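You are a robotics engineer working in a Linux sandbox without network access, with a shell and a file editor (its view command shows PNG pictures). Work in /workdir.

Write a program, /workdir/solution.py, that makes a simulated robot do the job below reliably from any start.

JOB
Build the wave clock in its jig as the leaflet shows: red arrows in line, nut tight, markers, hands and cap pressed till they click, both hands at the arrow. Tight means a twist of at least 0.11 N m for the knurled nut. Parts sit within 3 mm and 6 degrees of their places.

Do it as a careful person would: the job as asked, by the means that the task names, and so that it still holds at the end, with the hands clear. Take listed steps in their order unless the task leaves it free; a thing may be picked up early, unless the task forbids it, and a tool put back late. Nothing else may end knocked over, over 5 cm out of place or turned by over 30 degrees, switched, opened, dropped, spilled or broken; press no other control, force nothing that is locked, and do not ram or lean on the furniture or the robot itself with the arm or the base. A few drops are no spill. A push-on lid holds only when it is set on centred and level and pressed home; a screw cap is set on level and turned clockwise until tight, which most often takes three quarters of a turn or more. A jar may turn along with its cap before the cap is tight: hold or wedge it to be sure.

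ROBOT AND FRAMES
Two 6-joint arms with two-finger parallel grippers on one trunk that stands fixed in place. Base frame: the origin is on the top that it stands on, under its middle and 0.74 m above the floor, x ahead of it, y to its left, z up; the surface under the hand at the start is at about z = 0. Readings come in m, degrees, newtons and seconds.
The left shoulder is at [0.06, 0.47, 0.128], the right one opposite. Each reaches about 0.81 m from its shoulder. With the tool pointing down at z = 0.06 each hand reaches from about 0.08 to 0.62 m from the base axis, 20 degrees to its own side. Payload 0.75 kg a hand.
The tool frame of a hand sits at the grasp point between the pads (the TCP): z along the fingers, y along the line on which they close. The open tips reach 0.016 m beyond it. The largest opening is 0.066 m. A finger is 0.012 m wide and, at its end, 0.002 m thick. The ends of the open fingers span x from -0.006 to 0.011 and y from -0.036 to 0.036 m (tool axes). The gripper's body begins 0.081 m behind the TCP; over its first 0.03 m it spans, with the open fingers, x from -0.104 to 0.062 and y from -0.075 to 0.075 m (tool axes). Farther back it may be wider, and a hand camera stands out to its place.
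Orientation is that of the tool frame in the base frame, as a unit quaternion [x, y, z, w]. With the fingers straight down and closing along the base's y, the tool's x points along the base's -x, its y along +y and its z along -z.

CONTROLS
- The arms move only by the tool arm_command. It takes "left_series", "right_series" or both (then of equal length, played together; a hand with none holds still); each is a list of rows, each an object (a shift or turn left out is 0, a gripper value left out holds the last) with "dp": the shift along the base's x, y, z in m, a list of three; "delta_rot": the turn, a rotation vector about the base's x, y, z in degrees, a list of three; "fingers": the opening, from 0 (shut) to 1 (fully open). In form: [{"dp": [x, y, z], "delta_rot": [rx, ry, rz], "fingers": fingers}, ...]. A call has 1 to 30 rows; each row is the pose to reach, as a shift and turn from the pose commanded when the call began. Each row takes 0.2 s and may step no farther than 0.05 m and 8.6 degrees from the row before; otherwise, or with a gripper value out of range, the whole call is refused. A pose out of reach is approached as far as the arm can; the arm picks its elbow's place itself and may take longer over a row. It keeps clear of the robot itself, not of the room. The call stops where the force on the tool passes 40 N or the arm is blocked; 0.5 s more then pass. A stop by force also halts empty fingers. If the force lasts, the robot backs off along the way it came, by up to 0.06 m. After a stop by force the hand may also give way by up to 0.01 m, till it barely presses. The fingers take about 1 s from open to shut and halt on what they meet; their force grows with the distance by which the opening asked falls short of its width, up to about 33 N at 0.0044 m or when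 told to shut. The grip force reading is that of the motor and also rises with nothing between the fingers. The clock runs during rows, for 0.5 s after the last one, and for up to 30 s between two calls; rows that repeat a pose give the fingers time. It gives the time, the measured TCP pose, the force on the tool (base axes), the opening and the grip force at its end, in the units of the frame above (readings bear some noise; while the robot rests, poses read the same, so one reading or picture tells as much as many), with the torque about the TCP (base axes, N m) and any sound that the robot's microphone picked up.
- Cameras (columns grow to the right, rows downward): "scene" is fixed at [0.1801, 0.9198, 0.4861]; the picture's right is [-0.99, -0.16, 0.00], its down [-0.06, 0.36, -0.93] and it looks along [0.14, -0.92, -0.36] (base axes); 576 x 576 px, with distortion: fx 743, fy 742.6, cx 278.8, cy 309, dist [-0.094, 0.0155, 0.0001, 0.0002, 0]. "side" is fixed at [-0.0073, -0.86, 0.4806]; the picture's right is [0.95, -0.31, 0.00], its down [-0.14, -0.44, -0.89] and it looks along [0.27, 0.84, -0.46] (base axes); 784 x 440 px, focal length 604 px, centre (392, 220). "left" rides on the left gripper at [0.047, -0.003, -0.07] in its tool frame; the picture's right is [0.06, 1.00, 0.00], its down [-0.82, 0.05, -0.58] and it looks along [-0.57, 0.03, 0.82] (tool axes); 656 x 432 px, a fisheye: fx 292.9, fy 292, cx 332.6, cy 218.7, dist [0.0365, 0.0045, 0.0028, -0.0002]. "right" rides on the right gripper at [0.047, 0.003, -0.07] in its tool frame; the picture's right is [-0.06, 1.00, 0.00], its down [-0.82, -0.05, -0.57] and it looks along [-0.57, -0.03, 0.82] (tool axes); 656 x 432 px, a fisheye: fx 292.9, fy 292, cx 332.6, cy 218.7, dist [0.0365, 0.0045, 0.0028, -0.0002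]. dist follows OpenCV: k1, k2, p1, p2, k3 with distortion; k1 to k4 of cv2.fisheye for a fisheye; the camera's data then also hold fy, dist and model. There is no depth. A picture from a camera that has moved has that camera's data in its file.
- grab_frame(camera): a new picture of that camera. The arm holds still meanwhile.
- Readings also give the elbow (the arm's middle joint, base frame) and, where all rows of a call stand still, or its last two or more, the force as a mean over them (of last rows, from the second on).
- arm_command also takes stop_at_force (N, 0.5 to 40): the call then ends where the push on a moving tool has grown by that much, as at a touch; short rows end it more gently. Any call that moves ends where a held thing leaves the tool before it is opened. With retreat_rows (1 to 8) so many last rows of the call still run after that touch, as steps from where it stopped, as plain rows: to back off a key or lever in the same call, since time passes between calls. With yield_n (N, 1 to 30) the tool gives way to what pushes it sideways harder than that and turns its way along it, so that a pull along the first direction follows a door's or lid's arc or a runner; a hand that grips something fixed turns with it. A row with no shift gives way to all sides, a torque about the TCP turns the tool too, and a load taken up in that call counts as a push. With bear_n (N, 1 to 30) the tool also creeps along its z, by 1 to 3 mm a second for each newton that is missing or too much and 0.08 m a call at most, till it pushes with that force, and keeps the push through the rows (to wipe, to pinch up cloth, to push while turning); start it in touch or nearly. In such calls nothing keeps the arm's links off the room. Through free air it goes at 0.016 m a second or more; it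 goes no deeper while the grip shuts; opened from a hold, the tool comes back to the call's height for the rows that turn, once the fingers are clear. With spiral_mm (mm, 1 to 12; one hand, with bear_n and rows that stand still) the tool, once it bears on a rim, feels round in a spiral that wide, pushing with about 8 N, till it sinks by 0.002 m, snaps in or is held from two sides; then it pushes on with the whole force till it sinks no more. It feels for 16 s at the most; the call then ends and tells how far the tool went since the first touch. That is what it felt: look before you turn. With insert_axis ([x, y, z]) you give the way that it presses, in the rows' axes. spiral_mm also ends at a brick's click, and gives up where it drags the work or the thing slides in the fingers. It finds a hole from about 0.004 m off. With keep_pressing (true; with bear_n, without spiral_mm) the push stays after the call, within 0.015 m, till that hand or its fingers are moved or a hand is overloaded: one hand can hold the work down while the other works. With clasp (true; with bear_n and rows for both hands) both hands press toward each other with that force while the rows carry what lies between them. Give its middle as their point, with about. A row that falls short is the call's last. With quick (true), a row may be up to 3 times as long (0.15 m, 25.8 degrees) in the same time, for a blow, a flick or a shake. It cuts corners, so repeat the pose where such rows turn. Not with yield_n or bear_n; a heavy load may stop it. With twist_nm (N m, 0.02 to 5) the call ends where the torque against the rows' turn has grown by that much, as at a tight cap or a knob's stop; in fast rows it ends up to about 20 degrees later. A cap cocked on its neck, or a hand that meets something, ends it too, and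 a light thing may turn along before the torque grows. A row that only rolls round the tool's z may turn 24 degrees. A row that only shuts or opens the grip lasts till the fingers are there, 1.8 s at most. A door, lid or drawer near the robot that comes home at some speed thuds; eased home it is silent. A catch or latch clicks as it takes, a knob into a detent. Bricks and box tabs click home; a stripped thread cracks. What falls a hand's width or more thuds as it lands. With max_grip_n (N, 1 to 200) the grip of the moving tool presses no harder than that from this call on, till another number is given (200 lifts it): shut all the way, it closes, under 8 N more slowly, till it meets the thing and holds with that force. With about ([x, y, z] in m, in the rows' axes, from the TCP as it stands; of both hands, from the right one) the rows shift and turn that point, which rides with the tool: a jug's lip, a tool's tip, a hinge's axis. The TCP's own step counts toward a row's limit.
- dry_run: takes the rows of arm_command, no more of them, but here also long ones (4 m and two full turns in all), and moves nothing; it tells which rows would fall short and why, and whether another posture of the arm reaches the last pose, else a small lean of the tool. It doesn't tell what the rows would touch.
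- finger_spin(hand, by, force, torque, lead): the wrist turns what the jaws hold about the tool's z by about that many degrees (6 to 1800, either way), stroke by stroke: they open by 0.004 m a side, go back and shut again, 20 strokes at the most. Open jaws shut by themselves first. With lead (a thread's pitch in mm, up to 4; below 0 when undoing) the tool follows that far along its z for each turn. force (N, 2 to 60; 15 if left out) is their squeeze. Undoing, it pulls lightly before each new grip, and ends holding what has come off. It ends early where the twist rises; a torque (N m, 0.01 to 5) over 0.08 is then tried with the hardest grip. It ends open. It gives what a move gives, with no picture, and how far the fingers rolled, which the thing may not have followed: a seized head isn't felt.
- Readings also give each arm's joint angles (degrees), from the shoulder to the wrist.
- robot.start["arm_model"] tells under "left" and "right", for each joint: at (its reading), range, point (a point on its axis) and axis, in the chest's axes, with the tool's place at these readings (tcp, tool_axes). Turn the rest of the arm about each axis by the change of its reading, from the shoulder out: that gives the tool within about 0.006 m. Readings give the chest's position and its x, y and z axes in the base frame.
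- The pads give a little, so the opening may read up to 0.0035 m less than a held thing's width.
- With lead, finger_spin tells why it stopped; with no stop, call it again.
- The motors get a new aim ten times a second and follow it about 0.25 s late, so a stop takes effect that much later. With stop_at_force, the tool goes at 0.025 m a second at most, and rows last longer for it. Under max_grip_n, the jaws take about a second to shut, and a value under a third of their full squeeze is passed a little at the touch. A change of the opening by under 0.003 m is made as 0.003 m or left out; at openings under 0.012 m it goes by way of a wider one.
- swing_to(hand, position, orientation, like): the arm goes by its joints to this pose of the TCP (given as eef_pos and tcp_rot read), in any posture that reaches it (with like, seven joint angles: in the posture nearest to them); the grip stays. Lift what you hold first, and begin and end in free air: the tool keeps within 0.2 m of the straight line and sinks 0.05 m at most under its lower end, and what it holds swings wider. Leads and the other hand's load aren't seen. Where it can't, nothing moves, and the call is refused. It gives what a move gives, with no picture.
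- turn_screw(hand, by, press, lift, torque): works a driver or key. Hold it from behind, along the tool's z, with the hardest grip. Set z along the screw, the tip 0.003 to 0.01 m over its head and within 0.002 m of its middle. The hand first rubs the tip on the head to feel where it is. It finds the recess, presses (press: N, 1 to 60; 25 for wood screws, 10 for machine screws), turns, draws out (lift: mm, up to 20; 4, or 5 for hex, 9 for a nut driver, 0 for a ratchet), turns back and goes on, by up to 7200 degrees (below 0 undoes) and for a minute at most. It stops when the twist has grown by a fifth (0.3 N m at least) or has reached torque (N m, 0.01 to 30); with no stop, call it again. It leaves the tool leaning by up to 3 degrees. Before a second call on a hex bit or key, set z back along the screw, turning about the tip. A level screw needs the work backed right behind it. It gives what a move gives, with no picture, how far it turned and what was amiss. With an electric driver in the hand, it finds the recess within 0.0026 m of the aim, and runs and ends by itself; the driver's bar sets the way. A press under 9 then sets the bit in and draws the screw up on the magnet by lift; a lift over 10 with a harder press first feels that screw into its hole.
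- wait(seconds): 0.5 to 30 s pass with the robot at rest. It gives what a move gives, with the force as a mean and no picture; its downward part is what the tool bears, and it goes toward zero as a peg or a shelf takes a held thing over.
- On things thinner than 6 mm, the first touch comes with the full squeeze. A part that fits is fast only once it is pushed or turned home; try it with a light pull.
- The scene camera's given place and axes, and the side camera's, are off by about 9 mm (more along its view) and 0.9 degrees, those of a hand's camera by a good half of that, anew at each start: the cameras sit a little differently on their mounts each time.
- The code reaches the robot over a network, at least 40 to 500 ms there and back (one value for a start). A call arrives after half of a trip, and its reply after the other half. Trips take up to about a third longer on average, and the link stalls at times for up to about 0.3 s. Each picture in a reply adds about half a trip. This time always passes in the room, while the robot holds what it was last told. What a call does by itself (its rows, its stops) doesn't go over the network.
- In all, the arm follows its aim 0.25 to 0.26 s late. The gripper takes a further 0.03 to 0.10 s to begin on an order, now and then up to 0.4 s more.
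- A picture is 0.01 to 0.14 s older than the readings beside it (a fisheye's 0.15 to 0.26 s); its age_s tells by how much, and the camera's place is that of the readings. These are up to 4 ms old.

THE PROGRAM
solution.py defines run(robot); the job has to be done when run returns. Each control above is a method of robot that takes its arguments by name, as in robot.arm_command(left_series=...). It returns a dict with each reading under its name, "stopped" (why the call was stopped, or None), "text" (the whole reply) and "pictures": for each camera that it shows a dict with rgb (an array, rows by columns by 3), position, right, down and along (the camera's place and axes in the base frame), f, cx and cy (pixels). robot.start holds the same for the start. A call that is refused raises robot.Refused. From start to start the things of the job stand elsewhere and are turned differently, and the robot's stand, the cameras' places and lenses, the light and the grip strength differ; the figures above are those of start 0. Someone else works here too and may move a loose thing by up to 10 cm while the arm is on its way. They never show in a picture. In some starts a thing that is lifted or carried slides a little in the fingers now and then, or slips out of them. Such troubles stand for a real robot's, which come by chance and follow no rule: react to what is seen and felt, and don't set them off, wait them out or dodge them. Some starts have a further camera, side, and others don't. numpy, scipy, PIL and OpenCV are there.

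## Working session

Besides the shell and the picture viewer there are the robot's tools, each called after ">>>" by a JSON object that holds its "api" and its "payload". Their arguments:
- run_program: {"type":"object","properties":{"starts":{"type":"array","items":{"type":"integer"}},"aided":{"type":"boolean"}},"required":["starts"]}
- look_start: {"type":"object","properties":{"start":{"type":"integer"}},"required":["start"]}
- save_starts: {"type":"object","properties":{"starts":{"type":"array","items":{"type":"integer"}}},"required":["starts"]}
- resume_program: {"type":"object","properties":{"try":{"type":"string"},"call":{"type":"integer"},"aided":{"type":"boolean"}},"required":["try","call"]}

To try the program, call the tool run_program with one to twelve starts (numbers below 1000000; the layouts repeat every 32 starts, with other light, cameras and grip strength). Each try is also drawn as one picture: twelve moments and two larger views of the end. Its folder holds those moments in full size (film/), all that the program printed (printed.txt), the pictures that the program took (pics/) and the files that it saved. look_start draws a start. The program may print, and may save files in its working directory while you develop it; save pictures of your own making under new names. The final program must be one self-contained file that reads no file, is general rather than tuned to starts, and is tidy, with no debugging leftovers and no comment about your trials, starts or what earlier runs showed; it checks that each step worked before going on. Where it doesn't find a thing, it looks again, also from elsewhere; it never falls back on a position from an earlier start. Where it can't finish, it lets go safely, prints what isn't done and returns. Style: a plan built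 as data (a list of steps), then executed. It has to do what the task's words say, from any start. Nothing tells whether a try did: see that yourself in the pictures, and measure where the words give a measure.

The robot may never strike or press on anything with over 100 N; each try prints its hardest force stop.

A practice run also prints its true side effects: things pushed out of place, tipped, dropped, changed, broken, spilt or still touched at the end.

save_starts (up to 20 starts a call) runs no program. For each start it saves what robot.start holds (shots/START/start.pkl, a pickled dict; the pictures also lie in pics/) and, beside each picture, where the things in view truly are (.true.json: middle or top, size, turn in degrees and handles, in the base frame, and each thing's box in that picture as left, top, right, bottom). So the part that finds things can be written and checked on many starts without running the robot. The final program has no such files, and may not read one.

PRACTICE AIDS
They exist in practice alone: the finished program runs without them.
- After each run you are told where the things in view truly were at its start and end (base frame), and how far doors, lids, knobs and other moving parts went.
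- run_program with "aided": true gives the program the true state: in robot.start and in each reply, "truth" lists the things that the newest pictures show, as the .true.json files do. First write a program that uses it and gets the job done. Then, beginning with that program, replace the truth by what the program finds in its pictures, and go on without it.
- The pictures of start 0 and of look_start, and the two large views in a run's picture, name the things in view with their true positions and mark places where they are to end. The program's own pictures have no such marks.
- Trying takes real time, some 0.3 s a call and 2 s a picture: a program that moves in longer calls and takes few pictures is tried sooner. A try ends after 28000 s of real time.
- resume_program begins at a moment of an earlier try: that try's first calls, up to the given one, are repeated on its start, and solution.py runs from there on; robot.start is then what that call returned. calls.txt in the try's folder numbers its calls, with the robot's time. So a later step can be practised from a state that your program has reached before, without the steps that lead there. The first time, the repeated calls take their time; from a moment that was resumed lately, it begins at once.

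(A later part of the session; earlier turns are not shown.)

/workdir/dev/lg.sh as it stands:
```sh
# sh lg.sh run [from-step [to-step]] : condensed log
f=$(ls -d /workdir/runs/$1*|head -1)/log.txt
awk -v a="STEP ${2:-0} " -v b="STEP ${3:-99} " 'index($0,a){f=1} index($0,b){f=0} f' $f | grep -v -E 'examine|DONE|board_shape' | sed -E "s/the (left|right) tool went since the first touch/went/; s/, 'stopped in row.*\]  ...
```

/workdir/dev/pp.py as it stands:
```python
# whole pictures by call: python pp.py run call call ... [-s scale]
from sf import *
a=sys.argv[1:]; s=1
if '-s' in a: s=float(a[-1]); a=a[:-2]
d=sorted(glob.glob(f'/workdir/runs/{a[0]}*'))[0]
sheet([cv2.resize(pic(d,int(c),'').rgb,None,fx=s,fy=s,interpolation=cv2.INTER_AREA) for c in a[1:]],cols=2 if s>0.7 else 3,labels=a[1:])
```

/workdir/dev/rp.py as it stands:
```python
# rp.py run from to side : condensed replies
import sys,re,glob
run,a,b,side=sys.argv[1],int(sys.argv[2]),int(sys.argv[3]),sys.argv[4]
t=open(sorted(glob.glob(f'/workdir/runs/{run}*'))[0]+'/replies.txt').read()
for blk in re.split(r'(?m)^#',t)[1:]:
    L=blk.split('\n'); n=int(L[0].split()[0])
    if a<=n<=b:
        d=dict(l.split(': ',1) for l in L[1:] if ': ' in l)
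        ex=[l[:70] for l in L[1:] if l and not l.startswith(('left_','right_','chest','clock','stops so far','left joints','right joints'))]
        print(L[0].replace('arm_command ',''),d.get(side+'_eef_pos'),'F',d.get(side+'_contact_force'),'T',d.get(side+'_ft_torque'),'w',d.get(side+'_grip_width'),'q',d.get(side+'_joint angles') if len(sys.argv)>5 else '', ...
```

```bash
cd /workdir/dev; grep -n "^POCKET\|^POST\|^JIG\|^DIAL\|^STAND\|^BAR\|^BOARDS\|^RACK" lib.py | cut -c1-200; sed -n 92,112p ../runs/036_start23/log.txt | cut -c1-200; python rp.py 036_start23 240 262 right;  sed -n 78,92p ../runs/036_start5/log.txt | cut -c1-200;  python rp.py 036_start5 246 262 right
```

```text
529:JIG_RADIUS, JIG_FLOOR, TAB_END, TAB_HALF = 0.1147, 0.006, 0.1497, 0.0247
530:POCKET_INNER, POCKET_OUTER, POCKET_FLOOR, POCKET_TOP = 0.0288, 0.035, 0.030, 0.036
531:POSTS, POST_TOP = 0.1 * heading(-15.0 + 60 * np.arange(6)), 0.049
532:BOARDS = {'rack': (0.1596, 0.1196, 0.012), 'tray': (0.2494, 0.0994, 0.008)}
533:RACK_HOLES = np.array([[x, y, 0.012] for x in (-0.06, -0.02, 0.02, 0.06) for y in (-0.04, 0, 0.04)])
534:BARS = [([x, -0.025, 0], 0.008, 0.034) for x in (-0.09, -0.03, 0.03)] + [([x, 0.025, 0], 0.07, 0.008) for x in (-0.075, 0.05)]
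535:BAR_TOP, LEAFLET_LENGTH = 0.016, 0.42
536:DIAL_RADIUS, DIAL_THICKNESS, HOLE_RING, STAND_HEIGHT = 0.110, 0.006, 0.09625, 0.040
1055:STAND_SIZE = 0.15
1800:DIAL = Kind('dial', 'steel', DIAL_THICKNESS, DIAL_THICKNESS, [drum(2000 * DIAL_RADIUS, -6, 0)[k::4] for k in range(4)])
1801:DIAL_LEAN = 6.5
#227 STEP 9 brass washer on the shaft
#231   fit refit board_shape d [0.0, -0.2, 0.1] [ 0. -0.  0.] sup 0.81/133 -> [432.4, -234.9, 0.1] yaw-90.5 tilt0.0
#231   examine brass washer 0.87 [407.8, -204.5, 16.1] yaw-90.6 tilt0.1 d [-0.1, -0.2, 0.1]
#231   plan_move brass washer [407.8, -204.5, 16.1] yaw-90.6 tilt0.1 right gripyaw  lean 15/15 depth 4.5 to dial [351.0, 48.3, 61.0] yaw59.5 tilt0.0 q [ 39.  17. 109.  -6.  39.  32.] [60. 41. 57.  3. 
#233   fit take brass washer d [-0.3, 0.2, -0.0] [ 0.  0. -0.] sup 0.95/77 -> [407.5, -204.3, 16.1] yaw-90.6 tilt0.1
#238   take w 0.0178 cpu0.2
#240   fit measure_load brass washer d [0.2, 0.0, 0.2] [-0.   1.5 -0. ] sup 1.00/51 -> [0.2, 0.0, 0.2]
#240   fit refit dial_shape d [0.0, 0.0, 0.3] [-0.  -0.   0.1] sup 0.89/88 -> [351.0, 48.3, 55.3] yaw-0.6 tilt0.0
#244 PRINT Setback: the brass washer does not go over the shaft.
#244 RECOVER
#247   fit measure_load brass washer d [0.0, -0.1, 0.0] [-0.1 -0.  -0. ] sup 1.00/51 -> [0.0, -0.1, 0.0]
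#247   fit refit dial_shape d [-0.0, 0.0, 0.4] [-0. -0. -0.] sup 0.91/88 -> [351.0, 48.3, 55.4] yaw-0.7 tilt0.0
#252 PRINT Setback: the brass washer does not go over the shaft.
#252 RECOVER
#255   fit measure_load brass washer d [0.0, -0.0, -0.0] [-0.  0.  0.] sup 1.00/50 -> [0.0, -0.0, -0.0]
#255   fit refit dial_shape d [-0.2, -0.0, 0.5] [-0.  -0.   0.1] sup 0.89/89 -> [350.8, 48.3, 55.5] yaw-0.6 tilt0.0
#263   let_go [351.5, 48.6, 62.8] yaw59.4 tilt0.2 miss [0.7, 0.2, 1.8]
#266 DONE 9 clock 663.0
#266 STEP 10 brass washer down
#271     push4 at [352.3, 51.8, 58.8] F [3.7 8.1 4.9]
#272     push0 at [352.3, 51.7, 58.9] F [ 1.1  2.3 -0.5]
241 {} [4] [0.3516, 0.0518, 0.1005] F [7.2, 12.3, -0.3] T [-0.22, 0.04, -0.03] w 0.0178 q  
242 {} [4] [0.3499, 0.0518, 0.1062] F [-2.2, -2.6, -2.2] T [0.17, -0.08, 0.0] w 0.0178 q  
243 {} [10] [0.3503, 0.0521, 0.0841] F [-2.7, -4.2, -0.4] T [-0.07, 0.02, 0.04] w 0.0178 q  
244 {} [8] [0.3503, 0.0526, 0.0827] F [-6.4, -10.3, -1.2] T [0.19, -0.03, -0.02] w 0.0178 q  
245 {} [9] [0.3509, 0.0537, 0.1111] F [3.7, 6.5, -0.9] T [-0.02, -0.07, 0.0] w 0.0178 q  
246 {} [8] [0.3504, 0.0539, 0.1169] F [-1.2, -1.4, -1.9] T [0.1, -0.02, 0.01] w 0.0178 q  
248 {} [4] [0.3495, 0.0539, 0.106] F [4.6, 8.4, 0.4] T [0.01, -0.08, -0.07] w 0.0178 q  
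249 {} [4] [0.3495, 0.0515, 0.1036] F [2.5, 5.7, -2.4] T [0.15, 0.02, 0.01] w 0.0178 q  
250 {} [4] [0.3495, 0.0521, 0.106] F [0.5, 2.1, -1.1] T [-0.04, -0.04, 0.02] w 0.0178 q  
251 {} [10] [0.3497, 0.0511, 0.0848] F [-0.1, -0.1, 0.6] T [-0.01, 0.02, -0.01] w 0.0178 q  
252 {} [8] [0.3497, 0.0511, 0.0822] F [-5.6, -10.3, -1.0] T [0.2, -0.01, -0.02] w 0.0178 q  
253 {} [9] [0.35, 0.0523, 0.1137] F [6.4, 10.2, 1.7] T [-0.19, 0.02, -0.01] w 0.0178 q  
254 {} [8] [0.3493, 0.0524, 0.1187] F [-5.3, -8.4, -2.2] T [0.13, -0.13, 0.01] w 0.0178 q  
256 {} [4] [0.3495, 0.0504, 0.107] F [-3.8, -8.6, -2.9] T [0.17, -0.07, -0.05] w 0.0178 q  
257 {} [4] [0.3509, 0.0529, 0.1097] F [0.7, 0.1, 1.4] T [-0.17, 0.11, 0.02] w 0.0178 q  
258 {} [4] [0.3495, 0.0508, 0.1034] F [-2.8, -4.1, -2.7] T [0.12, -0.14, 0.02] w 0.0178 q  
259 {} [4] [0.3506, 0.0539, 0.1101] F [3.9, 6.2, 2.1] T [-0.13, 0.11, 0.02] w 0.0178 q  
260 {} [4] [0.35, 0.0529, 0.1066] F [2.3, 4.1, 0.4] T [0.0, 0.0, -0.01] w 0.0178 q  
261 {} [4] [0.3492, 0.0521, 0.107] F [1.8, 2.5, 0.2] T [-0.15, 0.14, 0.04] w 0.0178 q  
262 {} [11] [0.3497, 0.0531, 0.0832] F [3.0, 5.3, 0.6] T [-0.18, 0.08, 0.0] w 0.0178 q  
#231   examine brass washer 0.82 [460.2, -242.4, 16.1] yaw-89.5 tilt0.0 d [-0.5, -0.1, 0.1]
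#231   plan_move brass washer [460.2, -242.4, 16.1] yaw-89.5 tilt0.0 right gripyaw  lean 20/20 depth 4.5 to dial [355.8, 51.6, 61.0] yaw60.3 tilt0.0 q [ 34.  19. 108. -14.  37.  25.] [62. 40. 61. -4. 
#233   fit take brass washer d [-0.1, -0.0, -0.0] [-0.  0.  0.] sup 0.82/65 -> [460.1, -242.5, 16.1] yaw-89.5 tilt0.0
#242   take w 0.0179 cpu0.2
#244   fit measure_load brass washer d [0.1, 0.2, 0.8] [-0.1  1.  -0. ] sup 0.76/35 -> [0.1, 0.2, 0.8]
#244   fit refit dial_shape d [-0.5, 0.2, 0.7] [ 0. -0. -0.] sup 0.88/98 -> [355.3, 51.8, 55.7] yaw0.2 tilt0.0
#250 PRINT Setback: the brass washer does not go over the shaft.
#250 RECOVER
#253   fit measure_load brass washer d [0.1, 0.3, 0.4] [-0.   2.7  0. ] sup 0.62/29 -> [0.1, 0.3, 0.4]
#253   fit refit dial_shape d [-0.1, -0.2, 0.5] [ 0. -0.  0.] sup 0.87/102 -> [355.2, 51.7, 55.5] yaw0.2 tilt0.0
#257   let_go [355.4, 51.6, 63.8] yaw60.0 tilt0.1 miss [0.2, -0.1, 2.7]
#260 DONE 9 clock 605.2
#260 STEP 10 brass washer down
#267     push4 at [356.8, 54.9, 59.7] F [-0.2 -1.2  1.9]
#268     push0 at [357.2, 55.1, 59.7] F [ 2.1  3.  -0.4]
246 {} [4] [0.3538, 0.045, 0.0937] F [1.1, 0.4, -2.4] T [-0.04, -0.02, 0.03] w 0.0175 q  
247 {} [4] [0.3538, 0.046, 0.0945] F [3.1, 5.1, -0.8] T [-0.06, -0.03, 0.03] w 0.0175 q  
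248 {} [4] [0.3536, 0.0457, 0.0951] F [-0.8, -3.0, -2.5] T [0.14, -0.08, 0.03] w 0.0175 q  
249 {} [10] [0.3543, 0.0477, 0.0795] F [3.1, 6.5, 7.4] T [-0.18, 0.1, -0.03] w 0.0175 q  
250 {} [9] [0.3544, 0.0478, 0.0788] F [1.5, 2.5, 6.0] T [-0.19, 0.11, 0.0] w 0.0175 q  
251 {} [9] [0.355, 0.0486, 0.1088] F [3.6, 7.1, 0.8] T [-0.15, 0.07, -0.02] w 0.0175 q  
252 {} [9] [0.3538, 0.0454, 0.1076] F [0.7, 1.3, 0.6] T [-0.13, 0.14, -0.01] w 0.0175 q  
254 {} [4] [0.3529, 0.0462, 0.0938] F [5.6, 10.2, -0.3] T [-0.2, 0.05, 0.01] w 0.0175 q  
255 {} [4] [0.3526, 0.0453, 0.0948] F [3.9, 8.1, -0.3] T [-0.16, 0.1, 0.03] w 0.0175 q  
256 {} [10] [0.352, 0.0457, 0.0743] F [2.5, 3.1, 1.6] T [-0.14, 0.13, -0.04] w 0.0175 q  
257 {} [8] [0.3525, 0.0452, 0.0698] F [-2.7, -5.7, -1.2] T [0.15, -0.12, 0.06] w 0.0175 q  
258 {} [2] [0.3525, 0.0452, 0.0698] F [-0.2, 0.0, 0.8] T [-0.14, 0.12, -0.04] w 0.0224 q  
259 {} [2] [0.3525, 0.0452, 0.0698] F [-0.1, -0.5, 0.6] T [-0.12, 0.14, -0.06] w 0.0308 q  
260 {} [7] [0.3529, 0.0461, 0.0822] F [2.3, 3.1, -2.9] T [0.15, -0.01, -0.05] w 0.0308 q  
261 {} [4] [0.354, 0.0504, 0.0867] F [-1.7, -1.8, -0.9] T [0.03, 0.07, 0.01] w 0.0308 q  
262 {'max_grip_n': 200} [4] [0.354, 0.0505, 0.0868] F [-1.1, -2.7, -0.4] T [-0.02, 0.08, -0.03] w 0.0125 q  
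```

```bash
cd /workdir/dev; W=190 sh lg.sh 036_start5 25 | head -90
```

```text
#789 STEP 25 hour hand clicked on
#794 plan_move hour hand [511.1 -297.3 15.9] yaw-89.6 tilt0.3 right gripyaw [0.81 0.5 0.3] lean 20/20 depth 1.5 to dial [356.1 51.6 63.7] yaw0.8 tilt0.0 q [ 31. 31. 85. -26. 67. -80.] [ 66. 
#796 fit take hour hand d [-0.2 0.5 0.0] [-0. -0. 0.1] sup 0.65/114 -> [510.8 -296.8 15.9] yaw-89.5 tilt0.3
#801 take w 0.0122
#803 fit measure_load hour hand d [0.5 0.1 0.4] [0.1 0.9 6.4] sup 0.88/135 -> [0.5 0.1 0.4]
#803 fit refit dial_shape d [0.1 -0.4 0.1] [ 0. -0. 0.3] sup 0.84/105 -> [356.3 51.2 55.1] yaw1.5 tilt0.1
#812 down [0.6 -0.2 8.1] [ 0.2 -0.3 0. ] F [-1.3 -4.1 0.5] w 0.0122
#813 fit measure_load hour hand d [0.0 0.0 -0.0] [0. 0.4 0.1] sup 0.92/140 -> [0.0 0.0 -0.0]
#813 peek down [356.9 51.1 71.8] yaw1.2 tilt0.7
#814 push4 [0.6 -0.2 8.1] [ 0.2 -0.3 0. ] F [ 0.4 -1. 4.1] w 0.0122
#815 fit measure_load hour hand d [0.1 0.0 -0.5] [-0. 1. 0.1] sup 0.94/144 -> [0.1 0.0 -0.5]
#815 peek push4 [356.9 51.0 71.4] yaw1.2 tilt1.3
#816 NOTE right it sank and bears again or is held from two sides ['went: [-0.001 -0.0004 -0.0087]' 'heard: snap' at [349.3 48.0 78.2] w 0.0122
#816 spiral [-0.4 -0.3 -0.7] [ 0.9 -0.5 1.4] F [0.7 2.3 1.4] w 0.0122
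#817 fit measure_load hour hand d [0.9 -0.1 1.3] [-0.1 -1.3 0.9] sup 0.77/117 -> [0.9 -0.1 1.3]
#817 peek spiral [355.1 51.0 64.3] yaw3.4 tilt0.8
#817 let_go [355.9 51.3 63.1] yaw2.5 tilt1.0 miss [-0.4 -0.3 -0.7]
#824 fit refit dial_shape d [-0.1 -0.5 -0.0] [ 0. 0. -0.4] sup 0.78/238 -> [356.1 50.7 55.0] yaw1.1 tilt0.0
#824 see hour hand d [-0.7 0.0 -0.3] [355.6 51.2 63.4] yaw2.7 tilt1.1 sup 0.86/189 dial [356.1 50.7 55.0] yaw1.1 tilt0.0 jig yaw 0.3
#824 STEP 26 minute hand clicked on
#828 plan_move minute hand [508.8 -172.5 16.2] yaw-90.1 tilt0.4 right gripyaw [0.68 0.71 0.18] lean 15/15 depth 1.5 to dial [356.1 50.7 72.2] yaw0.7 tilt0.0 q [ 41. 42. 65. -20. 75. -89.] [ 
#831 fit take minute hand d [0.1 0.5 0.0] [ 0. -0. 0.2] sup 0.82/158 -> [508.9 -172.0 16.2] yaw-89.9 tilt0.4
#837 take w 0.0129
#839 fit measure_load minute hand d [0.1 0.1 -0.5] [ 0.1 -0. -0.4] sup 0.79/129 -> [0.1 0.1 -0.5]
#839 fit refit dial_shape d [0.4 0.4 0.5] [ 0. -0. 0.1] sup 0.82/71 -> [356.5 51.1 55.5] yaw1.2 tilt0.1
#845 NOTE right None ['went: [0.0019 0.0016 -0.0036]'] at [355.1 49.8 98.3] w 0.0129
#845 spiral [3.2 3.4 8.3] [ 3.2 -1.8 -0.7] F [ 6.8 13.3 11.3] w 0.0129
#846 fit measure_load minute hand d [0.4 -0.2 -3.7] [-0. -0.1 3.9] sup 0.40/65 -> [0.4 -0.2 -3.7]
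#846 peek spiral [360.3 55.4 81.0] yaw0.1 tilt3.7
#847 NOTE right None ['went: [0.0017 0.0009 -0.0049]'] at [356.8 50.9 93.0] w 0.0129
#847 spiral [4.8 4.4 3.1] [ 2.3 -1.8 -0.1] F [ 6. 9.2 10.1] w 0.0129
#848 fit measure_load minute hand d [-0.5 -0.5 14.1] [0. 0.6 0.9] sup 0.41/63 -> [-0.5 -0.5 14.1]
#848 peek spiral [361.5 56.4 89.8] yaw1.6 tilt3.4
#849 push12 [5.4 4.7 3.6] [ 0.3 -0.1 -0.4] F [ 0. -3.4 18.6] w 0.0129
#850 fit measure_load minute hand d [-0.1 -0.7 11.4] [-0. 0.1 0.7] sup 0.41/65 -> [-0.1 -0.7 11.4]
#850 peek push12 [361.5 56.4 87.2] yaw1.1 tilt0.4
#851 NOTE right the force on the tool passed its limit at 40 N (the readings are from after the stop) ['stopped in row 6 (right hand): the force on the tool passed its limit at 40 N (the rea
#851 push20 [5.3 5.3 3.2] [ 0.4 -0.1 -0.3] F [1.9 5.4 2.5] w 0.0129
#852 fit measure_load minute hand d [-0.1 -0.6 11.9] [0. 0.3 1.2] sup 0.42/66 -> [-0.1 -0.6 11.9]
#852 peek push20 [361.5 56.9 87.3] yaw1.7 tilt0.6
#853 push3 [5.6 4.3 3.9] [-0.2 0. 0.1] F [-0.5 -0.5 3.7] w 0.0129
#854 fit measure_load minute hand d [0.2 -0.2 -3.1] [-0. -0.8 -0.9] sup 0.34/55 -> [0.2 -0.2 -3.1]
#854 peek push3 [362.0 55.4 76.1] yaw1.0 tilt0.2
#855 fit measure_load minute hand d [0.4 -0.3 -5.0] [-0. -0.5 -1.2] sup 0.33/54 -> [0.4 -0.3 -5.0]
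#855 let_go [362.0 55.4 76.1] yaw1.0 tilt0.2 miss [5.6 4.3 3.9]
#865 push12 at [355.8 53.1 72.1] F [ 2.2 -2.1 6.3]
#866 push20 at [355.8 53.0 72.1] F [ 3.3 -5.4 16.7]
#867 push26 at [355.8 53.0 72.1] F [-0.7 2.2 18.8]
#868 push31 at [355.8 53.0 72.1] F [ 1.4 -2. 25.8]
#869 push0 at [355.8 53.2 72.1] F [ 7.5 -10.7 1. ]
#870 press height -8.2
#875 fit refit dial_shape d [-0.9 -0.1 0.3] [ 0. 0. -0.6] sup 0.75/236 -> [355.6 51.0 55.3] yaw0.6 tilt0.1
#875 see minute hand d [-0.4 3.9 3.2] [356.1 55.0 75.4] yaw0.7 tilt1.0 sup 0.40/114 dial [355.6 51.0 55.0] yaw0.6 tilt0.0 jig yaw 0.3
#875 PRINT Setback: the minute hand has not clicked home.
#875 RECOVER
#881 push12 at [358.5 51.2 73.9] F [ 2.9 5.9 10.1]
#882 push20 at [358.6 50.8 73.9] F [ 6. 9.8 16.5]
#883 push26 at [358.6 50.5 74.0] F [ 0.1 -1.9 18. ]
#884 push31 at [358.6 50.4 74.0] F [ 1.1 2.9 26.7]
#885 push0 at [358.2 50.5 74.3] F [ 2. 4.4 -3.1]
#886 press height -8.3
#890 fit refit dial_shape d [0.4 -0.4 0.2] [ 0.1 -0. -0. ] sup 0.79/245 -> [356.0 50.7 55.2] yaw0.6 tilt0.1
#890 see minute hand d [1.1 4.1 2.3] [356.7 55.2 74.5] yaw1.6 tilt1.5 sup 0.44/121 dial [356.0 50.7 55.0] yaw0.6 tilt0.0 jig yaw 0.3
#890 PRINT Setback: the minute hand has not clicked home.
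#890 RECOVER
#895 push12 at [357.0 50.6 74.2] F [0.4 1.1 6.9]
#896 push20 at [357.0 50.4 73.9] F [ 0.9 1. 14.1]
#897 push26 at [357.0 50.3 74.0] F [-0.2 -0.4 20.9]
#898 push31 at [357.0 50.1 74.0] F [ 3.8 6.3 28.9]
#899 push0 at [357.0 51.1 74.3] F [ 4.3 8.7 -0.6]
#900 press height -8.3
#904 fit refit dial_shape d [-0.1 -0.1 0.1] [ 0.1 -0. -0. ] sup 0.78/239 -> [355.9 50.6 55.1] yaw0.6 tilt0.1
#904 see minute hand d [0.6 4.2 2.3] [356.7 54.9 74.5] yaw0.9 tilt1.3 sup 0.45/127 dial [355.9 50.6 55.0] yaw0.6 tilt0.0 jig yaw 0.3
#904 PRINT Setback: the minute hand has not clicked home.
#904 RECOVER
#909 push12 at [356.3 51.1 74.1] F [1.4 2.4 7.6]
#910 push20 at [356.3 50.9 74.0] F [ 1.1 2.2 14.6]
#911 push26 at [356.3 50.7 74.1] F [ 3.1 4.2 21.9]
#912 push31 at [356.5 50.6 74.2] F [ 5.9 10.4 29.8]
#913 push0 at [356.2 51.3 74.2] F [ 4.1 9.9 -0.5]
#914 press height -8.1
#918 fit refit dial_shape d [0.0 -0.1 0.1] [ 0. -0. 0.1] sup 0.75/236 -> [355.9 50.5 55.1] yaw0.7 tilt0.0
#918 see minute hand d [-0.3 3.6 3.4] [355.6 54.2 75.6] yaw0.9 tilt1.3 sup 0.43/122 dial [355.9 50.5 55.0] yaw0.7 tilt0.0 jig yaw 0.3
#918 PRINT Setback: the minute hand has not clicked home.
```

```bash
cd /workdir/dev; python rp.py 036_start5 838 848 right; python pp.py 036_start5 839 846 848 873 875 888
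```

```text
838 {} [25] [0.3512, 0.0417, 0.1142] F [3.4, 8.2, 1.0] T [-0.2, 0.06, -0.04] w 0.0129 q  
840 {} [4] [0.3505, 0.0427, 0.1044] F [-4.9, -9.6, -2.4] T [0.14, -0.12, 0.03] w 0.0129 q  
841 {} [4] [0.3522, 0.0417, 0.1023] F [0.6, 0.6, 0.6] T [-0.11, 0.07, -0.01] w 0.0129 q  
842 {} [4] [0.3531, 0.044, 0.1071] F [2.7, 4.9, 1.4] T [0.07, 0.02, 0.05] w 0.0129 q  
843 {} [4] [0.3521, 0.0421, 0.1038] F [-2.9, -6.8, -2.3] T [0.17, -0.06, 0.03] w 0.0129 q  
844 {} [9] [0.3537, 0.0441, 0.0984] F [3.4, 6.5, 10.5] T [-0.12, 0.12, -0.06] w 0.0129 q  
845 {'bear_n': 10, 'spiral_mm': 2, 'insert_axis': [0, 0, -1]} [5] [0.3549, 0.0457, 0.0947] F [6.8, 13.3, 11.3] T [0.11, 0.02, 0.06] w 0.0129 q  ['the right tool went since the first touch: [0.0019, 0.0016, -0.0036]']
847 {'bear_n': 10, 'spiral_mm': 2, 'insert_axis': [0, 0, -1]} [5] [0.3566, 0.0467, 0.0896] F [6.0, 9.2, 10.1] T [-0.12, -0.16, -0.07] w 0.0129 q  ['the right tool went since the first touch: [0.0017, 0.0009, -0.0049]']
```

View /workdir/tmp/m.png

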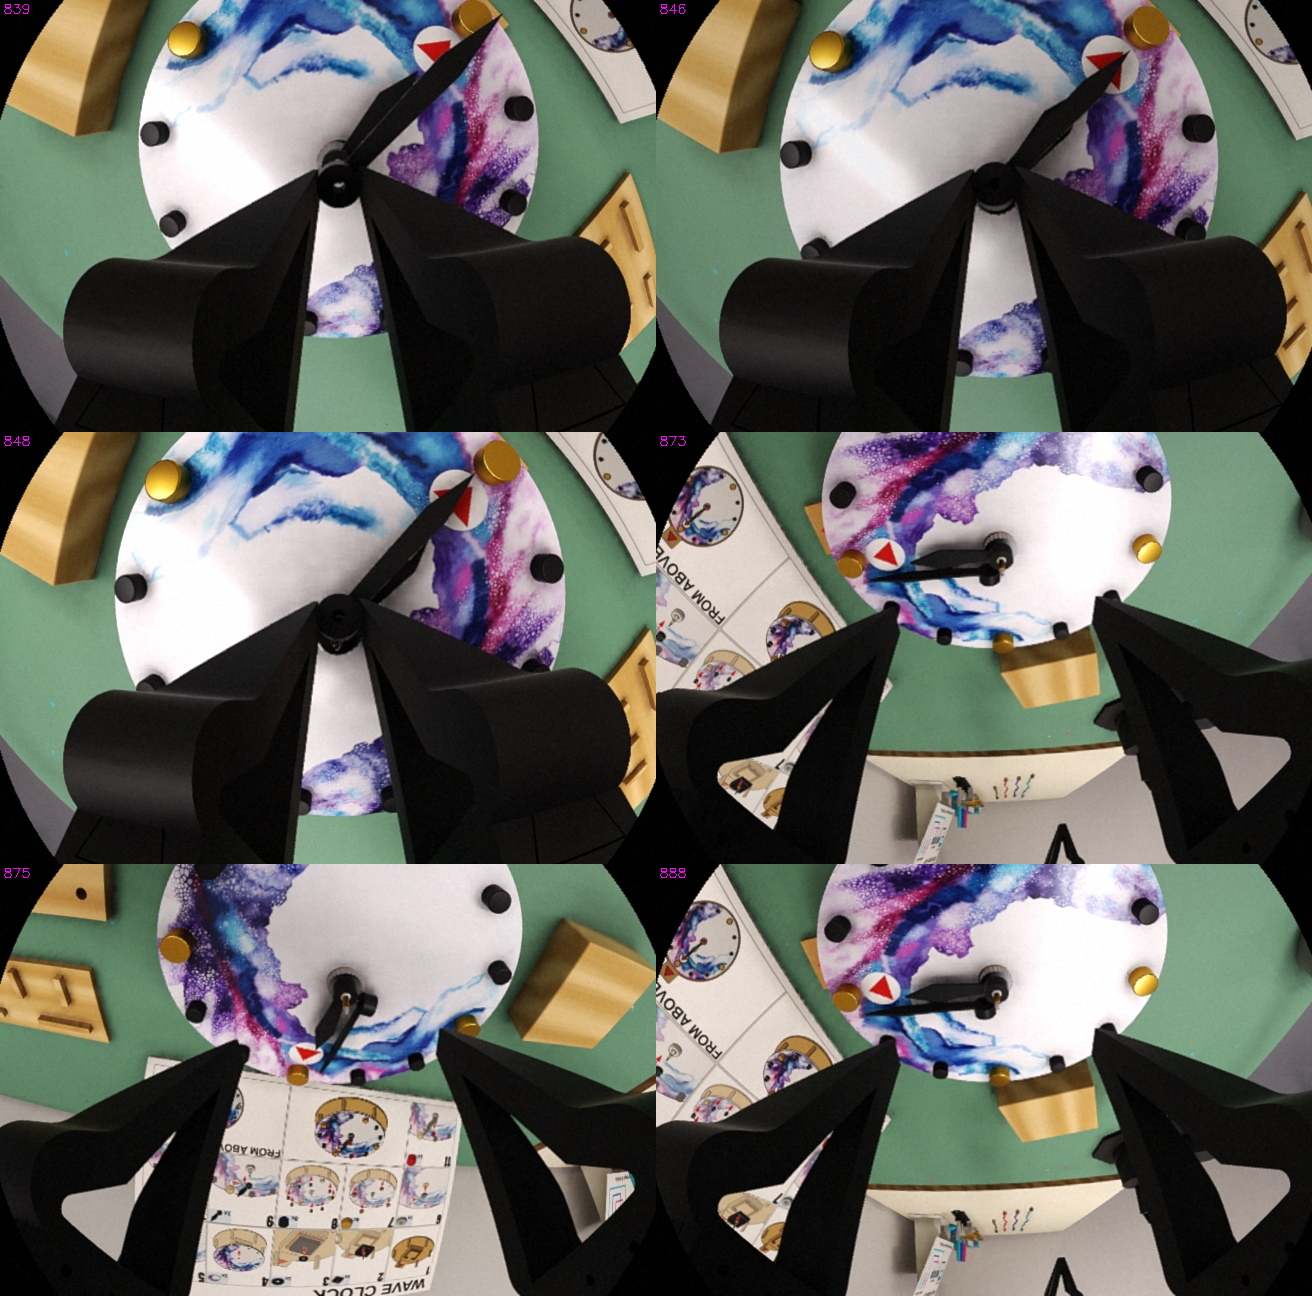

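```bash
cd /workdir/dev; for r in 036_start21 036_start22; do W=150 sh lg.sh $r 25 28 | grep -v "fit \|take w"; done; for r in 035_start5 035_start8 035_start10; do W=130 sh lg.sh $r 26 28 | grep "plan_move\|down\|spiral\|see"; done
```

```text
#893 STEP 25 hour hand clicked on
#898 plan_move hour hand [486.4 -238.7 16.1] yaw-99.2 tilt0.1 right gripyaw [0.81 0.5 0.3] lean 20/20 depth 1.5 to dial [349.0 47.9 63.7] yaw0.8 tilt0
#915 down [0.7 0.9 8.7] [ 0.2 -0.1 0.2] F [2.1 4.1 2.8] w 0.0124
#916 peek down [349.5 48.5 72.4] yaw1.8 tilt1.0
#917 push4 [0.7 0.2 7.9] [ 0.2 -0.1 -0.1] F [2.4 5.4 6. ] w 0.0122
#918 peek push4 [349.5 47.7 71.8] yaw1.7 tilt0.8
#919 NOTE right it sank and bears again or is held from two sides ['went: [-0.0013 -0.0006 -0.0087]' 'heard: snap' at [341.7 43.9 79.8] w 0.0122
#919 spiral [-0.5 0.1 -0.7] [ 1.3 -0.7 0. ] F [1.3 2.5 0.9] w 0.0122
#920 peek spiral [348.3 47.8 62.6] yaw5.5 tilt1.0
#920 let_go [348.4 47.9 63.2] yaw0.7 tilt1.4 miss [-0.5 0.1 -0.7]
#927 see hour hand d [-0.1 0.4 -0.1] [348.6 47.8 63.6] yaw5.1 tilt1.1 sup 0.87/182 dial [348.4 47.0 55.0] yaw0.7 tilt0.0 jig yaw 0.1
#927 STEP 26 minute hand clicked on
#931 plan_move minute hand [506.3 -115.2 16.2] yaw-99.3 tilt0.6 dial NONE
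#931 plan_move minute hand [506.3 -115.2 16.2] yaw-99.3 tilt0.6 right gripyaw [0.98 -0.0 -0.17] lean 10/10 depth 2.5 to table [115.0 -75.0 0.3] yaw-10
#943 let_go [115.6 -75.6 0.5] yaw-104.8 tilt0.2 miss [0.5 -0.6 0.2]
#950 plan_move minute hand [115.4 -76.2 0.2] yaw-104.8 tilt0.1 left gripyaw [-1.0 0.0 0.09] lean 5/5 depth 2.5 to dial [348.4 47.0 72.2] yaw0.4 tilt0.
#953 PRINT Setback: the minute hand is no longer where it was seen.
#953 RECOVER
#964 plan_move minute hand [73.4 -113.2 0.1] yaw-109.6 tilt0.3 left gripyaw [-0.98 0.0 0.17] lean 10/10 depth 1.5 to dial [348.4 47.0 72.2] yaw0.4 til
#984 NOTE left it sank and bears again or is held from two sides ['went: [-0.0001 0.0008 -0.0121]' at [349.9 47.8 91.5] w 0.0128
#984 spiral [0.7 0.4 1.0] [-0.7 -0.8 0.1] F [-0.3 -1.2 4. ] w 0.0128
#985 peek spiral [349.5 47.7 69.4] yaw-1.5 tilt1.3
#986 NOTE left None ['heard: snap'] at [349.6 48.0 90.5] w 0.0128
#986 push12 [0.4 0.7 0.0] [-0.1 -0.3 0.1] F [ 0. -0.2 10.7] w 0.0128
#987 peek push12 [349.0 48.0 72.5] yaw-1.6 tilt2.3
#988 push3 [0.3 1.0 0.0] [-0.1 -0.1 -0. ] F [ 2.5 -4.1 3.9] w 0.0128
#989 peek push3 [348.8 48.4 72.6] yaw-1.7 tilt2.3
#989 let_go [348.8 48.4 72.2] yaw0.4 tilt0.1 miss [0.3 1.0 0.0]
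#997 see minute hand d [0.4 0.6 0.4] [348.9 48.0 72.6] yaw-2.1 tilt1.1 sup 0.64/178 dial [348.9 47.2 55.0] yaw0.2 tilt0.0 jig yaw 0.1
#997 STEP 27 red cap clicked on
#1001 plan_move red cap [344.4 -348.0 -0.0] yaw0.0 tilt0.0 right lean 15/15 depth 1.5 to dial [348.9 47.2 80.1] yaw60.1 tilt0.0 q [ 29. 1. 135. -17. 3
#1019 down [-0.1 0.3 4.9] [0.2 0.1 0. ] F [-2.9 -4.1 -0.6] w 0.0109
#1020 push4 [-0.5 0.3 3.1] [ 0. -0.1 -0.3] F [-1.3 -1.7 -0.2] w 0.0109
#1021 NOTE right None ['went: [-0.0001 -0.0004 -0.0001]'] at [348.4 47.4 100.1] w 0.0109
#1021 spiral [-0.4 0.5 1.4] [ 1.5 -1. 0.9] F [ 2.8 6. 11.1] w 0.0109
#1022 NOTE right None ['heard: snap'] at [348.2 47.0 98.6] w 0.0109
#1022 push12 [-0.7 0.1 -0.2] [-0.1 0.3 -0.6] F [-2.1 -1.5 18.3] w 0.0109
#1023 push3 [-0.6 0.1 -0.1] [-0.1 0.2 -0.7] F [ 5. 10.3 14.8] w 0.0109
#1023 let_go [348.3 47.1 80.0] yaw59.4 tilt0.2 miss [-0.6 0.1 -0.1]
#1030 see red cap d [-0.5 0.5 0.4] [348.4 47.6 80.5] yaw0.1 tilt0.1 sup 0.95/84 dial [348.5 46.8 55.0] yaw0.3 tilt0.0 jig yaw 0.1
#707 STEP 25 hour hand clicked on
#712 plan_move hour hand [474.7 -246.9 16.5] yaw-97.9 tilt0.6 right gripyaw [0.78 0.5 0.37] lean 26/25 depth 1.5 to dial [344.2 101.5 63.7] yaw0.4 til
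#732 down [0.4 -0.2 1.5] [-0.2 0. 0.1] F [2.8 9.6 1.2] w 0.0121
#733 peek down [344.4 101.1 66.3] yaw0.8 tilt0.8
#734 push4 [0.3 -0.8 -0.5] [-0.3 0.1 0.2] F [-1.5 -3.3 -1.8] w 0.0121
#735 peek push4 [344.3 100.5 64.4] yaw0.9 tilt1.1
#736 NOTE right it sank and bears again or is held from two sides ['went: [0.0003 0.0004 -0.0009]' 'heard: snap' at [336.6 98.0 80.3] w 0.0121
#736 spiral [1.0 -0.0 -4.1] [ 0.4 -0.5 0.1] F [2.8 9.4 4.8] w 0.0121
#737 peek spiral [345.2 101.5 61.0] yaw0.8 tilt0.1
#737 let_go [345.5 101.6 59.7] yaw0.7 tilt0.6 miss [1.0 -0.0 -4.1]
#746 see hour hand d [-0.1 0.2 -0.0] [344.2 101.8 63.7] yaw0.8 tilt0.6 sup 0.85/176 dial [344.6 102.2 55.0] yaw0.9 tilt0.0 jig yaw 0.1
#746 STEP 26 minute hand clicked on
#751 plan_move minute hand [490.9 -122.9 16.2] yaw-98.0 tilt0.5 right gripyaw [0.64 0.71 0.3] lean 25/25 depth 0.5 to dial [344.6 102.2 72.2] yaw0.5 t
#765 NOTE right it sank and bears again or is held from two sides ['went: [-0.0012 -0.0012 -0.0073]' at [337.2 94.0 87.0] w 0.0127
#765 spiral [-0.9 -0.4 1.8] [ 1.4 -1.1 0.7] F [0.9 1.3 0.4] w 0.0127
#766 peek spiral [343.7 101.7 73.4] yaw1.2 tilt0.2
#767 NOTE right None ['heard: snap'] at [336.9 93.5 85.9] w 0.0127
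#767 push12 [-1.2 -1.0 0.8] [-0.1 -0.2 0.3] F [ 2.9 7.7 13.3] w 0.0127
#768 peek push12 [343.5 100.8 71.8] yaw0.7 tilt1.4
#769 push3 [-1.2 -1.1 1.0] [-0.2 -0.2 0.2] F [0.8 0.4 2.8] w 0.0127
#770 peek push3 [343.6 100.7 71.3] yaw0.6 tilt1.0
#770 let_go [343.5 100.6 73.2] yaw0.7 tilt0.3 miss [-1.2 -1.1 1.0]
#779 see minute hand d [-1.1 -1.1 -0.1] [343.6 100.7 72.1] yaw1.2 tilt0.6 sup 0.66/164 dial [344.1 101.3 55.0] yaw1.0 tilt0.0 jig yaw 0.1
#779 STEP 27 red cap clicked on
#784 plan_move red cap [427.5 -329.5 8.0] yaw0.0 tilt0.0 right lean 25/25 depth 0.5 to dial [344.1 101.3 80.1] yaw60.6 tilt0.0 q [ 32. 12. 120. -33. 3
#800 down [0.5 1.4 5.6] [ 0.4 -0.2 0.1] F [ 0.1 0.7 -0.2] w 0.0109
#801 push4 [0.3 1.0 5.5] [ 0.4 -0.1 0.1] F [-1.5 -2.9 4.5] w 0.0109
#802 NOTE right None ['went: [0.0001 -0.0001 -0.0032]'] at [342.7 99.7 100.0] w 0.0109
#802 spiral [0.2 1.1 1.9] [ 0.1 -0.2 0.2] F [-0.8 -3.3 10.4] w 0.0109
#803 NOTE right None ['heard: snap'] at [342.9 99.3 98.9] w 0.0109
#803 push12 [0.4 0.6 0.8] [ 0. -0.1 -0.3] F [-2.4 -5.1 20.7] w 0.0109
#804 push3 [0.5 0.7 1.0] [-0.1 -0.1 -0.3] F [ 2.7 3.9 15.7] w 0.0109
#804 let_go [344.3 101.5 81.1] yaw60.3 tilt0.1 miss [0.5 0.7 1.0]
#812 see red cap d [0.5 1.1 0.5] [344.3 102.0 80.6] yaw0.6 tilt0.1 sup 1.00/80 dial [344.6 102.4 55.0] yaw1.0 tilt0.0 jig yaw 0.1
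#461 plan_move minute hand [463.8 -137.8 16.3] yaw-90.5 tilt0.6 right gripyaw [0.84 0.5 0.22] lean 16/15 depth 1.5 to dial [353.8 
#476 spiral [0.3 -1.1 2.8] [ 1.4 -0.9 0.3] F [ 0.5 -0.5 1.1] w 0.012
#483 see minute hand d [-0.0 -0.5 0.4] [354.0 47.5 72.1] yaw1.0 tilt0.9 sup 0.63/188 dial [353.5 46.9 55.0] yaw2.0 tilt0.0 jig yaw
#487 plan_move red cap [316.7 -358.3 0.0] yaw-0.0 tilt0.0 right lean 15/15 depth 1.5 to dial [353.5 46.9 79.7] yaw62.0 tilt0.0 q [
#498 down [0.7 1.4 5.5] [ 0.3 -0.3 0. ] F [1.2 2.4 2.4] w 0.0105
#500 spiral [0.0 -0.2 2.3] [ 0.9 -0.9 -0.2] F [-2.4 -5.2 10. ] w 0.0105
#509 see red cap d [0.4 0.3 0.8] [354.1 47.2 80.5] yaw1.9 tilt0.2 sup 0.96/95 dial [353.5 47.0 55.0] yaw1.9 tilt0.0 jig yaw -0.3
#601 plan_move minute hand [445.8 -165.7 16.0] yaw-97.2 tilt0.0 right gripyaw [1.0 -0.0 0.09] lean 5/5 depth 2.5 to dial [301.4 1.
#620 down [0.3 0.2 7.9] [ 0.1 -0.1 0.1] F [-3.2 -1.6 0.1] w 0.013
#622 spiral [-0.2 -0.1 1.3] [ 0.7 -0.5 -0.4] F [1.4 2. 1.8] w 0.013
#629 see minute hand d [-0.2 0.1 1.0] [301.4 1.6 72.7] yaw-0.1 tilt1.3 sup 0.64/193 dial [301.5 1.1 55.0] yaw0.5 tilt0.0 jig yaw 0
#633 plan_move red cap [362.5 -435.8 -0.0] yaw-0.0 tilt0.0 right lean 5/5 depth 2.5 to dial [301.5 1.1 79.7] yaw60.5 tilt0.0 q [ 7
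#646 down [0.3 0.6 1.8] [-0.2 -0. -0.1] F [2.5 5.7 4.4] w 0.0109
#648 spiral [-0.1 0.2 1.8] [ 0.7 -0.6 -1.3] F [-0.4 -4.3 7.5] w 0.0109
#657 see red cap d [0.1 0.3 0.9] [301.5 1.5 80.6] yaw0.6 tilt0.1 sup 0.96/90 dial [301.5 1.2 55.0] yaw0.6 tilt0.0 jig yaw 0.2
```

```bash
cd /workdir/dev; W=200 sh lg.sh 036_start21 20 21; python rp.py 036_start21 $(grep -m1 "STEP 20" ../runs/036_start21/log.txt | sed -E 's/#([0-9]+).*/\1/') 9999 right | sed -n 8,32p | cut -c1-200
```

```text
#726 STEP 20 clicked in at 5
#730 plan_move small [290.9 -172.5 11.9] yaw-0.0 tilt0.0 right lean 0/0 depth 3.5 to dial [264.3 1.0 55.0] yaw59.0 tilt0.0 q [ 51. 15. 109. 2. 56. 3.] [66. 36. 65. 2. 79. 4.]
#732 fit take small d [-0.1 0.3 -0.0] [-0. -0. -0.] sup 1.00/59 -> [290.8 -172.2 11.9] yaw-0.0 tilt0.0
#736 take w 0.0115
#738 fit measure_load small d [0.0 -0.0 -0.0] [ 0. 0. -0.] sup 1.00/28 -> [0.0 -0.0 -0.0]
#738 fit refit dial_shape d [0.3 0.1 0.3] [ 0.1 -0. -0.1] sup 0.63/34 -> [348.8 47.7 55.3] yaw-1.1 tilt0.1
#745 down [-0.1 -0.8 4.5] [-0. -0. -0.1] F [-2.6 -6.7 -1.2] w 0.0115
#746 push4 [0.0 -0.7 4.1] [-0. -0.1 -0.1] F [1.8 4.8 3.5] w 0.0115
#747 NOTE right None ['heard: snap'] at [266.2 2.9 72.1] w 0.0115
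#747 push12 [-0.1 -1.1 -0.0] [ 0.1 -0.1 -0.1] F [ 4.8 8.6 12.1] w 0.0115
#748 push3 [0.4 -1.9 0.1] [ 0. 0. -0.2] F [0.7 0.8 2.3] w 0.0115
#748 let_go [264.9 -0.8 55.1] yaw58.7 tilt0.1 miss [0.4 -1.9 0.1]
737 {} [18] [0.2691, 0.0024, 0.0957] F [2.2, 3.8, 1.0] T [-0.2, 0.06, 0.03] w 0.0115 q  
739 {} [4] [0.2688, 0.0027, 0.0839] F [-3.4, -9.1, -1.9] T [0.16, -0.13, 0.0] w 0.0115 q  
740 {} [4] [0.2688, 0.0028, 0.0826] F [-0.1, 1.4, -0.5] T [0.17, -0.05, -0.04] w 0.0115 q  
741 {} [4] [0.2695, 0.0018, 0.0831] F [1.1, 4.5, -0.7] T [-0.08, 0.11, -0.01] w 0.0115 q  
742 {} [4] [0.2676, 0.0022, 0.0828] F [3.8, 8.8, 0.1] T [-0.13, 0.11, -0.04] w 0.0115 q  
743 {} [4] [0.269, 0.0023, 0.0822] F [2.1, 3.9, -0.8] T [0.0, -0.05, 0.01] w 0.0115 q  
744 {} [4] [0.2689, 0.0016, 0.0838] F [2.3, 4.4, -1.0] T [-0.09, 0.08, 0.01] w 0.0115 q  
745 {} [9] [0.2687, 0.0013, 0.0795] F [-2.6, -6.7, -1.2] T [0.17, -0.12, 0.0] w 0.0115 q  
746 {} [4] [0.2689, 0.0014, 0.0791] F [1.8, 4.8, 3.5] T [-0.21, 0.02, 0.02] w 0.0115 q  
747 {} [6] [0.2687, 0.0009, 0.075] F [4.8, 8.6, 12.1] T [-0.22, -0.01, 0.02] w 0.0115 q  ['heard: snap']
748 {} [4] [0.2692, 0.0001, 0.0751] F [0.7, 0.8, 2.3] T [-0.09, -0.01, 0.01] w 0.0115 q  
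749 {} [2] [0.2691, 0.0001, 0.075] F [0.4, 0.5, 1.0] T [0.0, -0.05, 0.04] w 0.0166 q  
750 {} [2] [0.2691, -0.0, 0.0749] F [0.9, 1.1, -0.5] T [0.02, -0.04, 0.0] w 0.0246 q  
751 {} [8] [0.2694, 0.001, 0.0998] F [3.2, 6.8, 1.1] T [-0.21, 0.01, 0.02] w 0.0246 q  
752 {} [16] [0.3052, -0.2077, 0.0891] F [-2.1, -1.6, 0.0] T [-0.11, 0.13, 0.02] w 0.0659 q  
754 {} [18] [0.2908, -0.2356, 0.0868] F [-0.2, 1.5, -1.6] T [0.08, -0.19, -0.05] w 0.0659 q  
756 {} [22] [0.2929, -0.2135, 0.0506] F [0.8, 1.7, 1.2] T [-0.1, 0.17, -0.02] w 0.026 q  
758 {} [8] [0.2927, -0.2136, 0.0309] F [0.4, 1.0, 0.6] T [-0.11, 0.17, -0.05] w 0.026 q  
759 {'max_grip_n': 200} [6] [0.293, -0.2134, 0.0309] F [-1.5, -1.9, 2.1] T [0.13, -0.06, 0.0] w 0.0115 q  
760 {} [8] [0.2922, -0.2147, 0.0499] F [1.7, 0.4, -2.4] T [0.0, 0.04, -0.08] w 0.0115 q  
761 {} [26] [0.2704, 0.0946, 0.0964] F [0.3, 0.5, 1.0] T [-0.09, 0.1, -0.01] w 0.0115 q  
763 {} [4] [0.2691, 0.093, 0.0842] F [-1.8, -5.8, 0.1] T [-0.04, 0.07, 0.04] w 0.0115 q  
764 {} [4] [0.2698, 0.0937, 0.0856] F [-1.7, -4.7, -1.2] T [0.05, 0.03, 0.0] w 0.0115 q  
765 {} [4] [0.2697, 0.0935, 0.0826] F [5.8, 12.0, 1.0] T [-0.2, 0.04, -0.01] w 0.0115 q  
766 {} [4] [0.2687, 0.0936, 0.087] F [-2.9, -7.5, -1.6] T [0.22, 0.01, -0.02] w 0.0115 q  
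```

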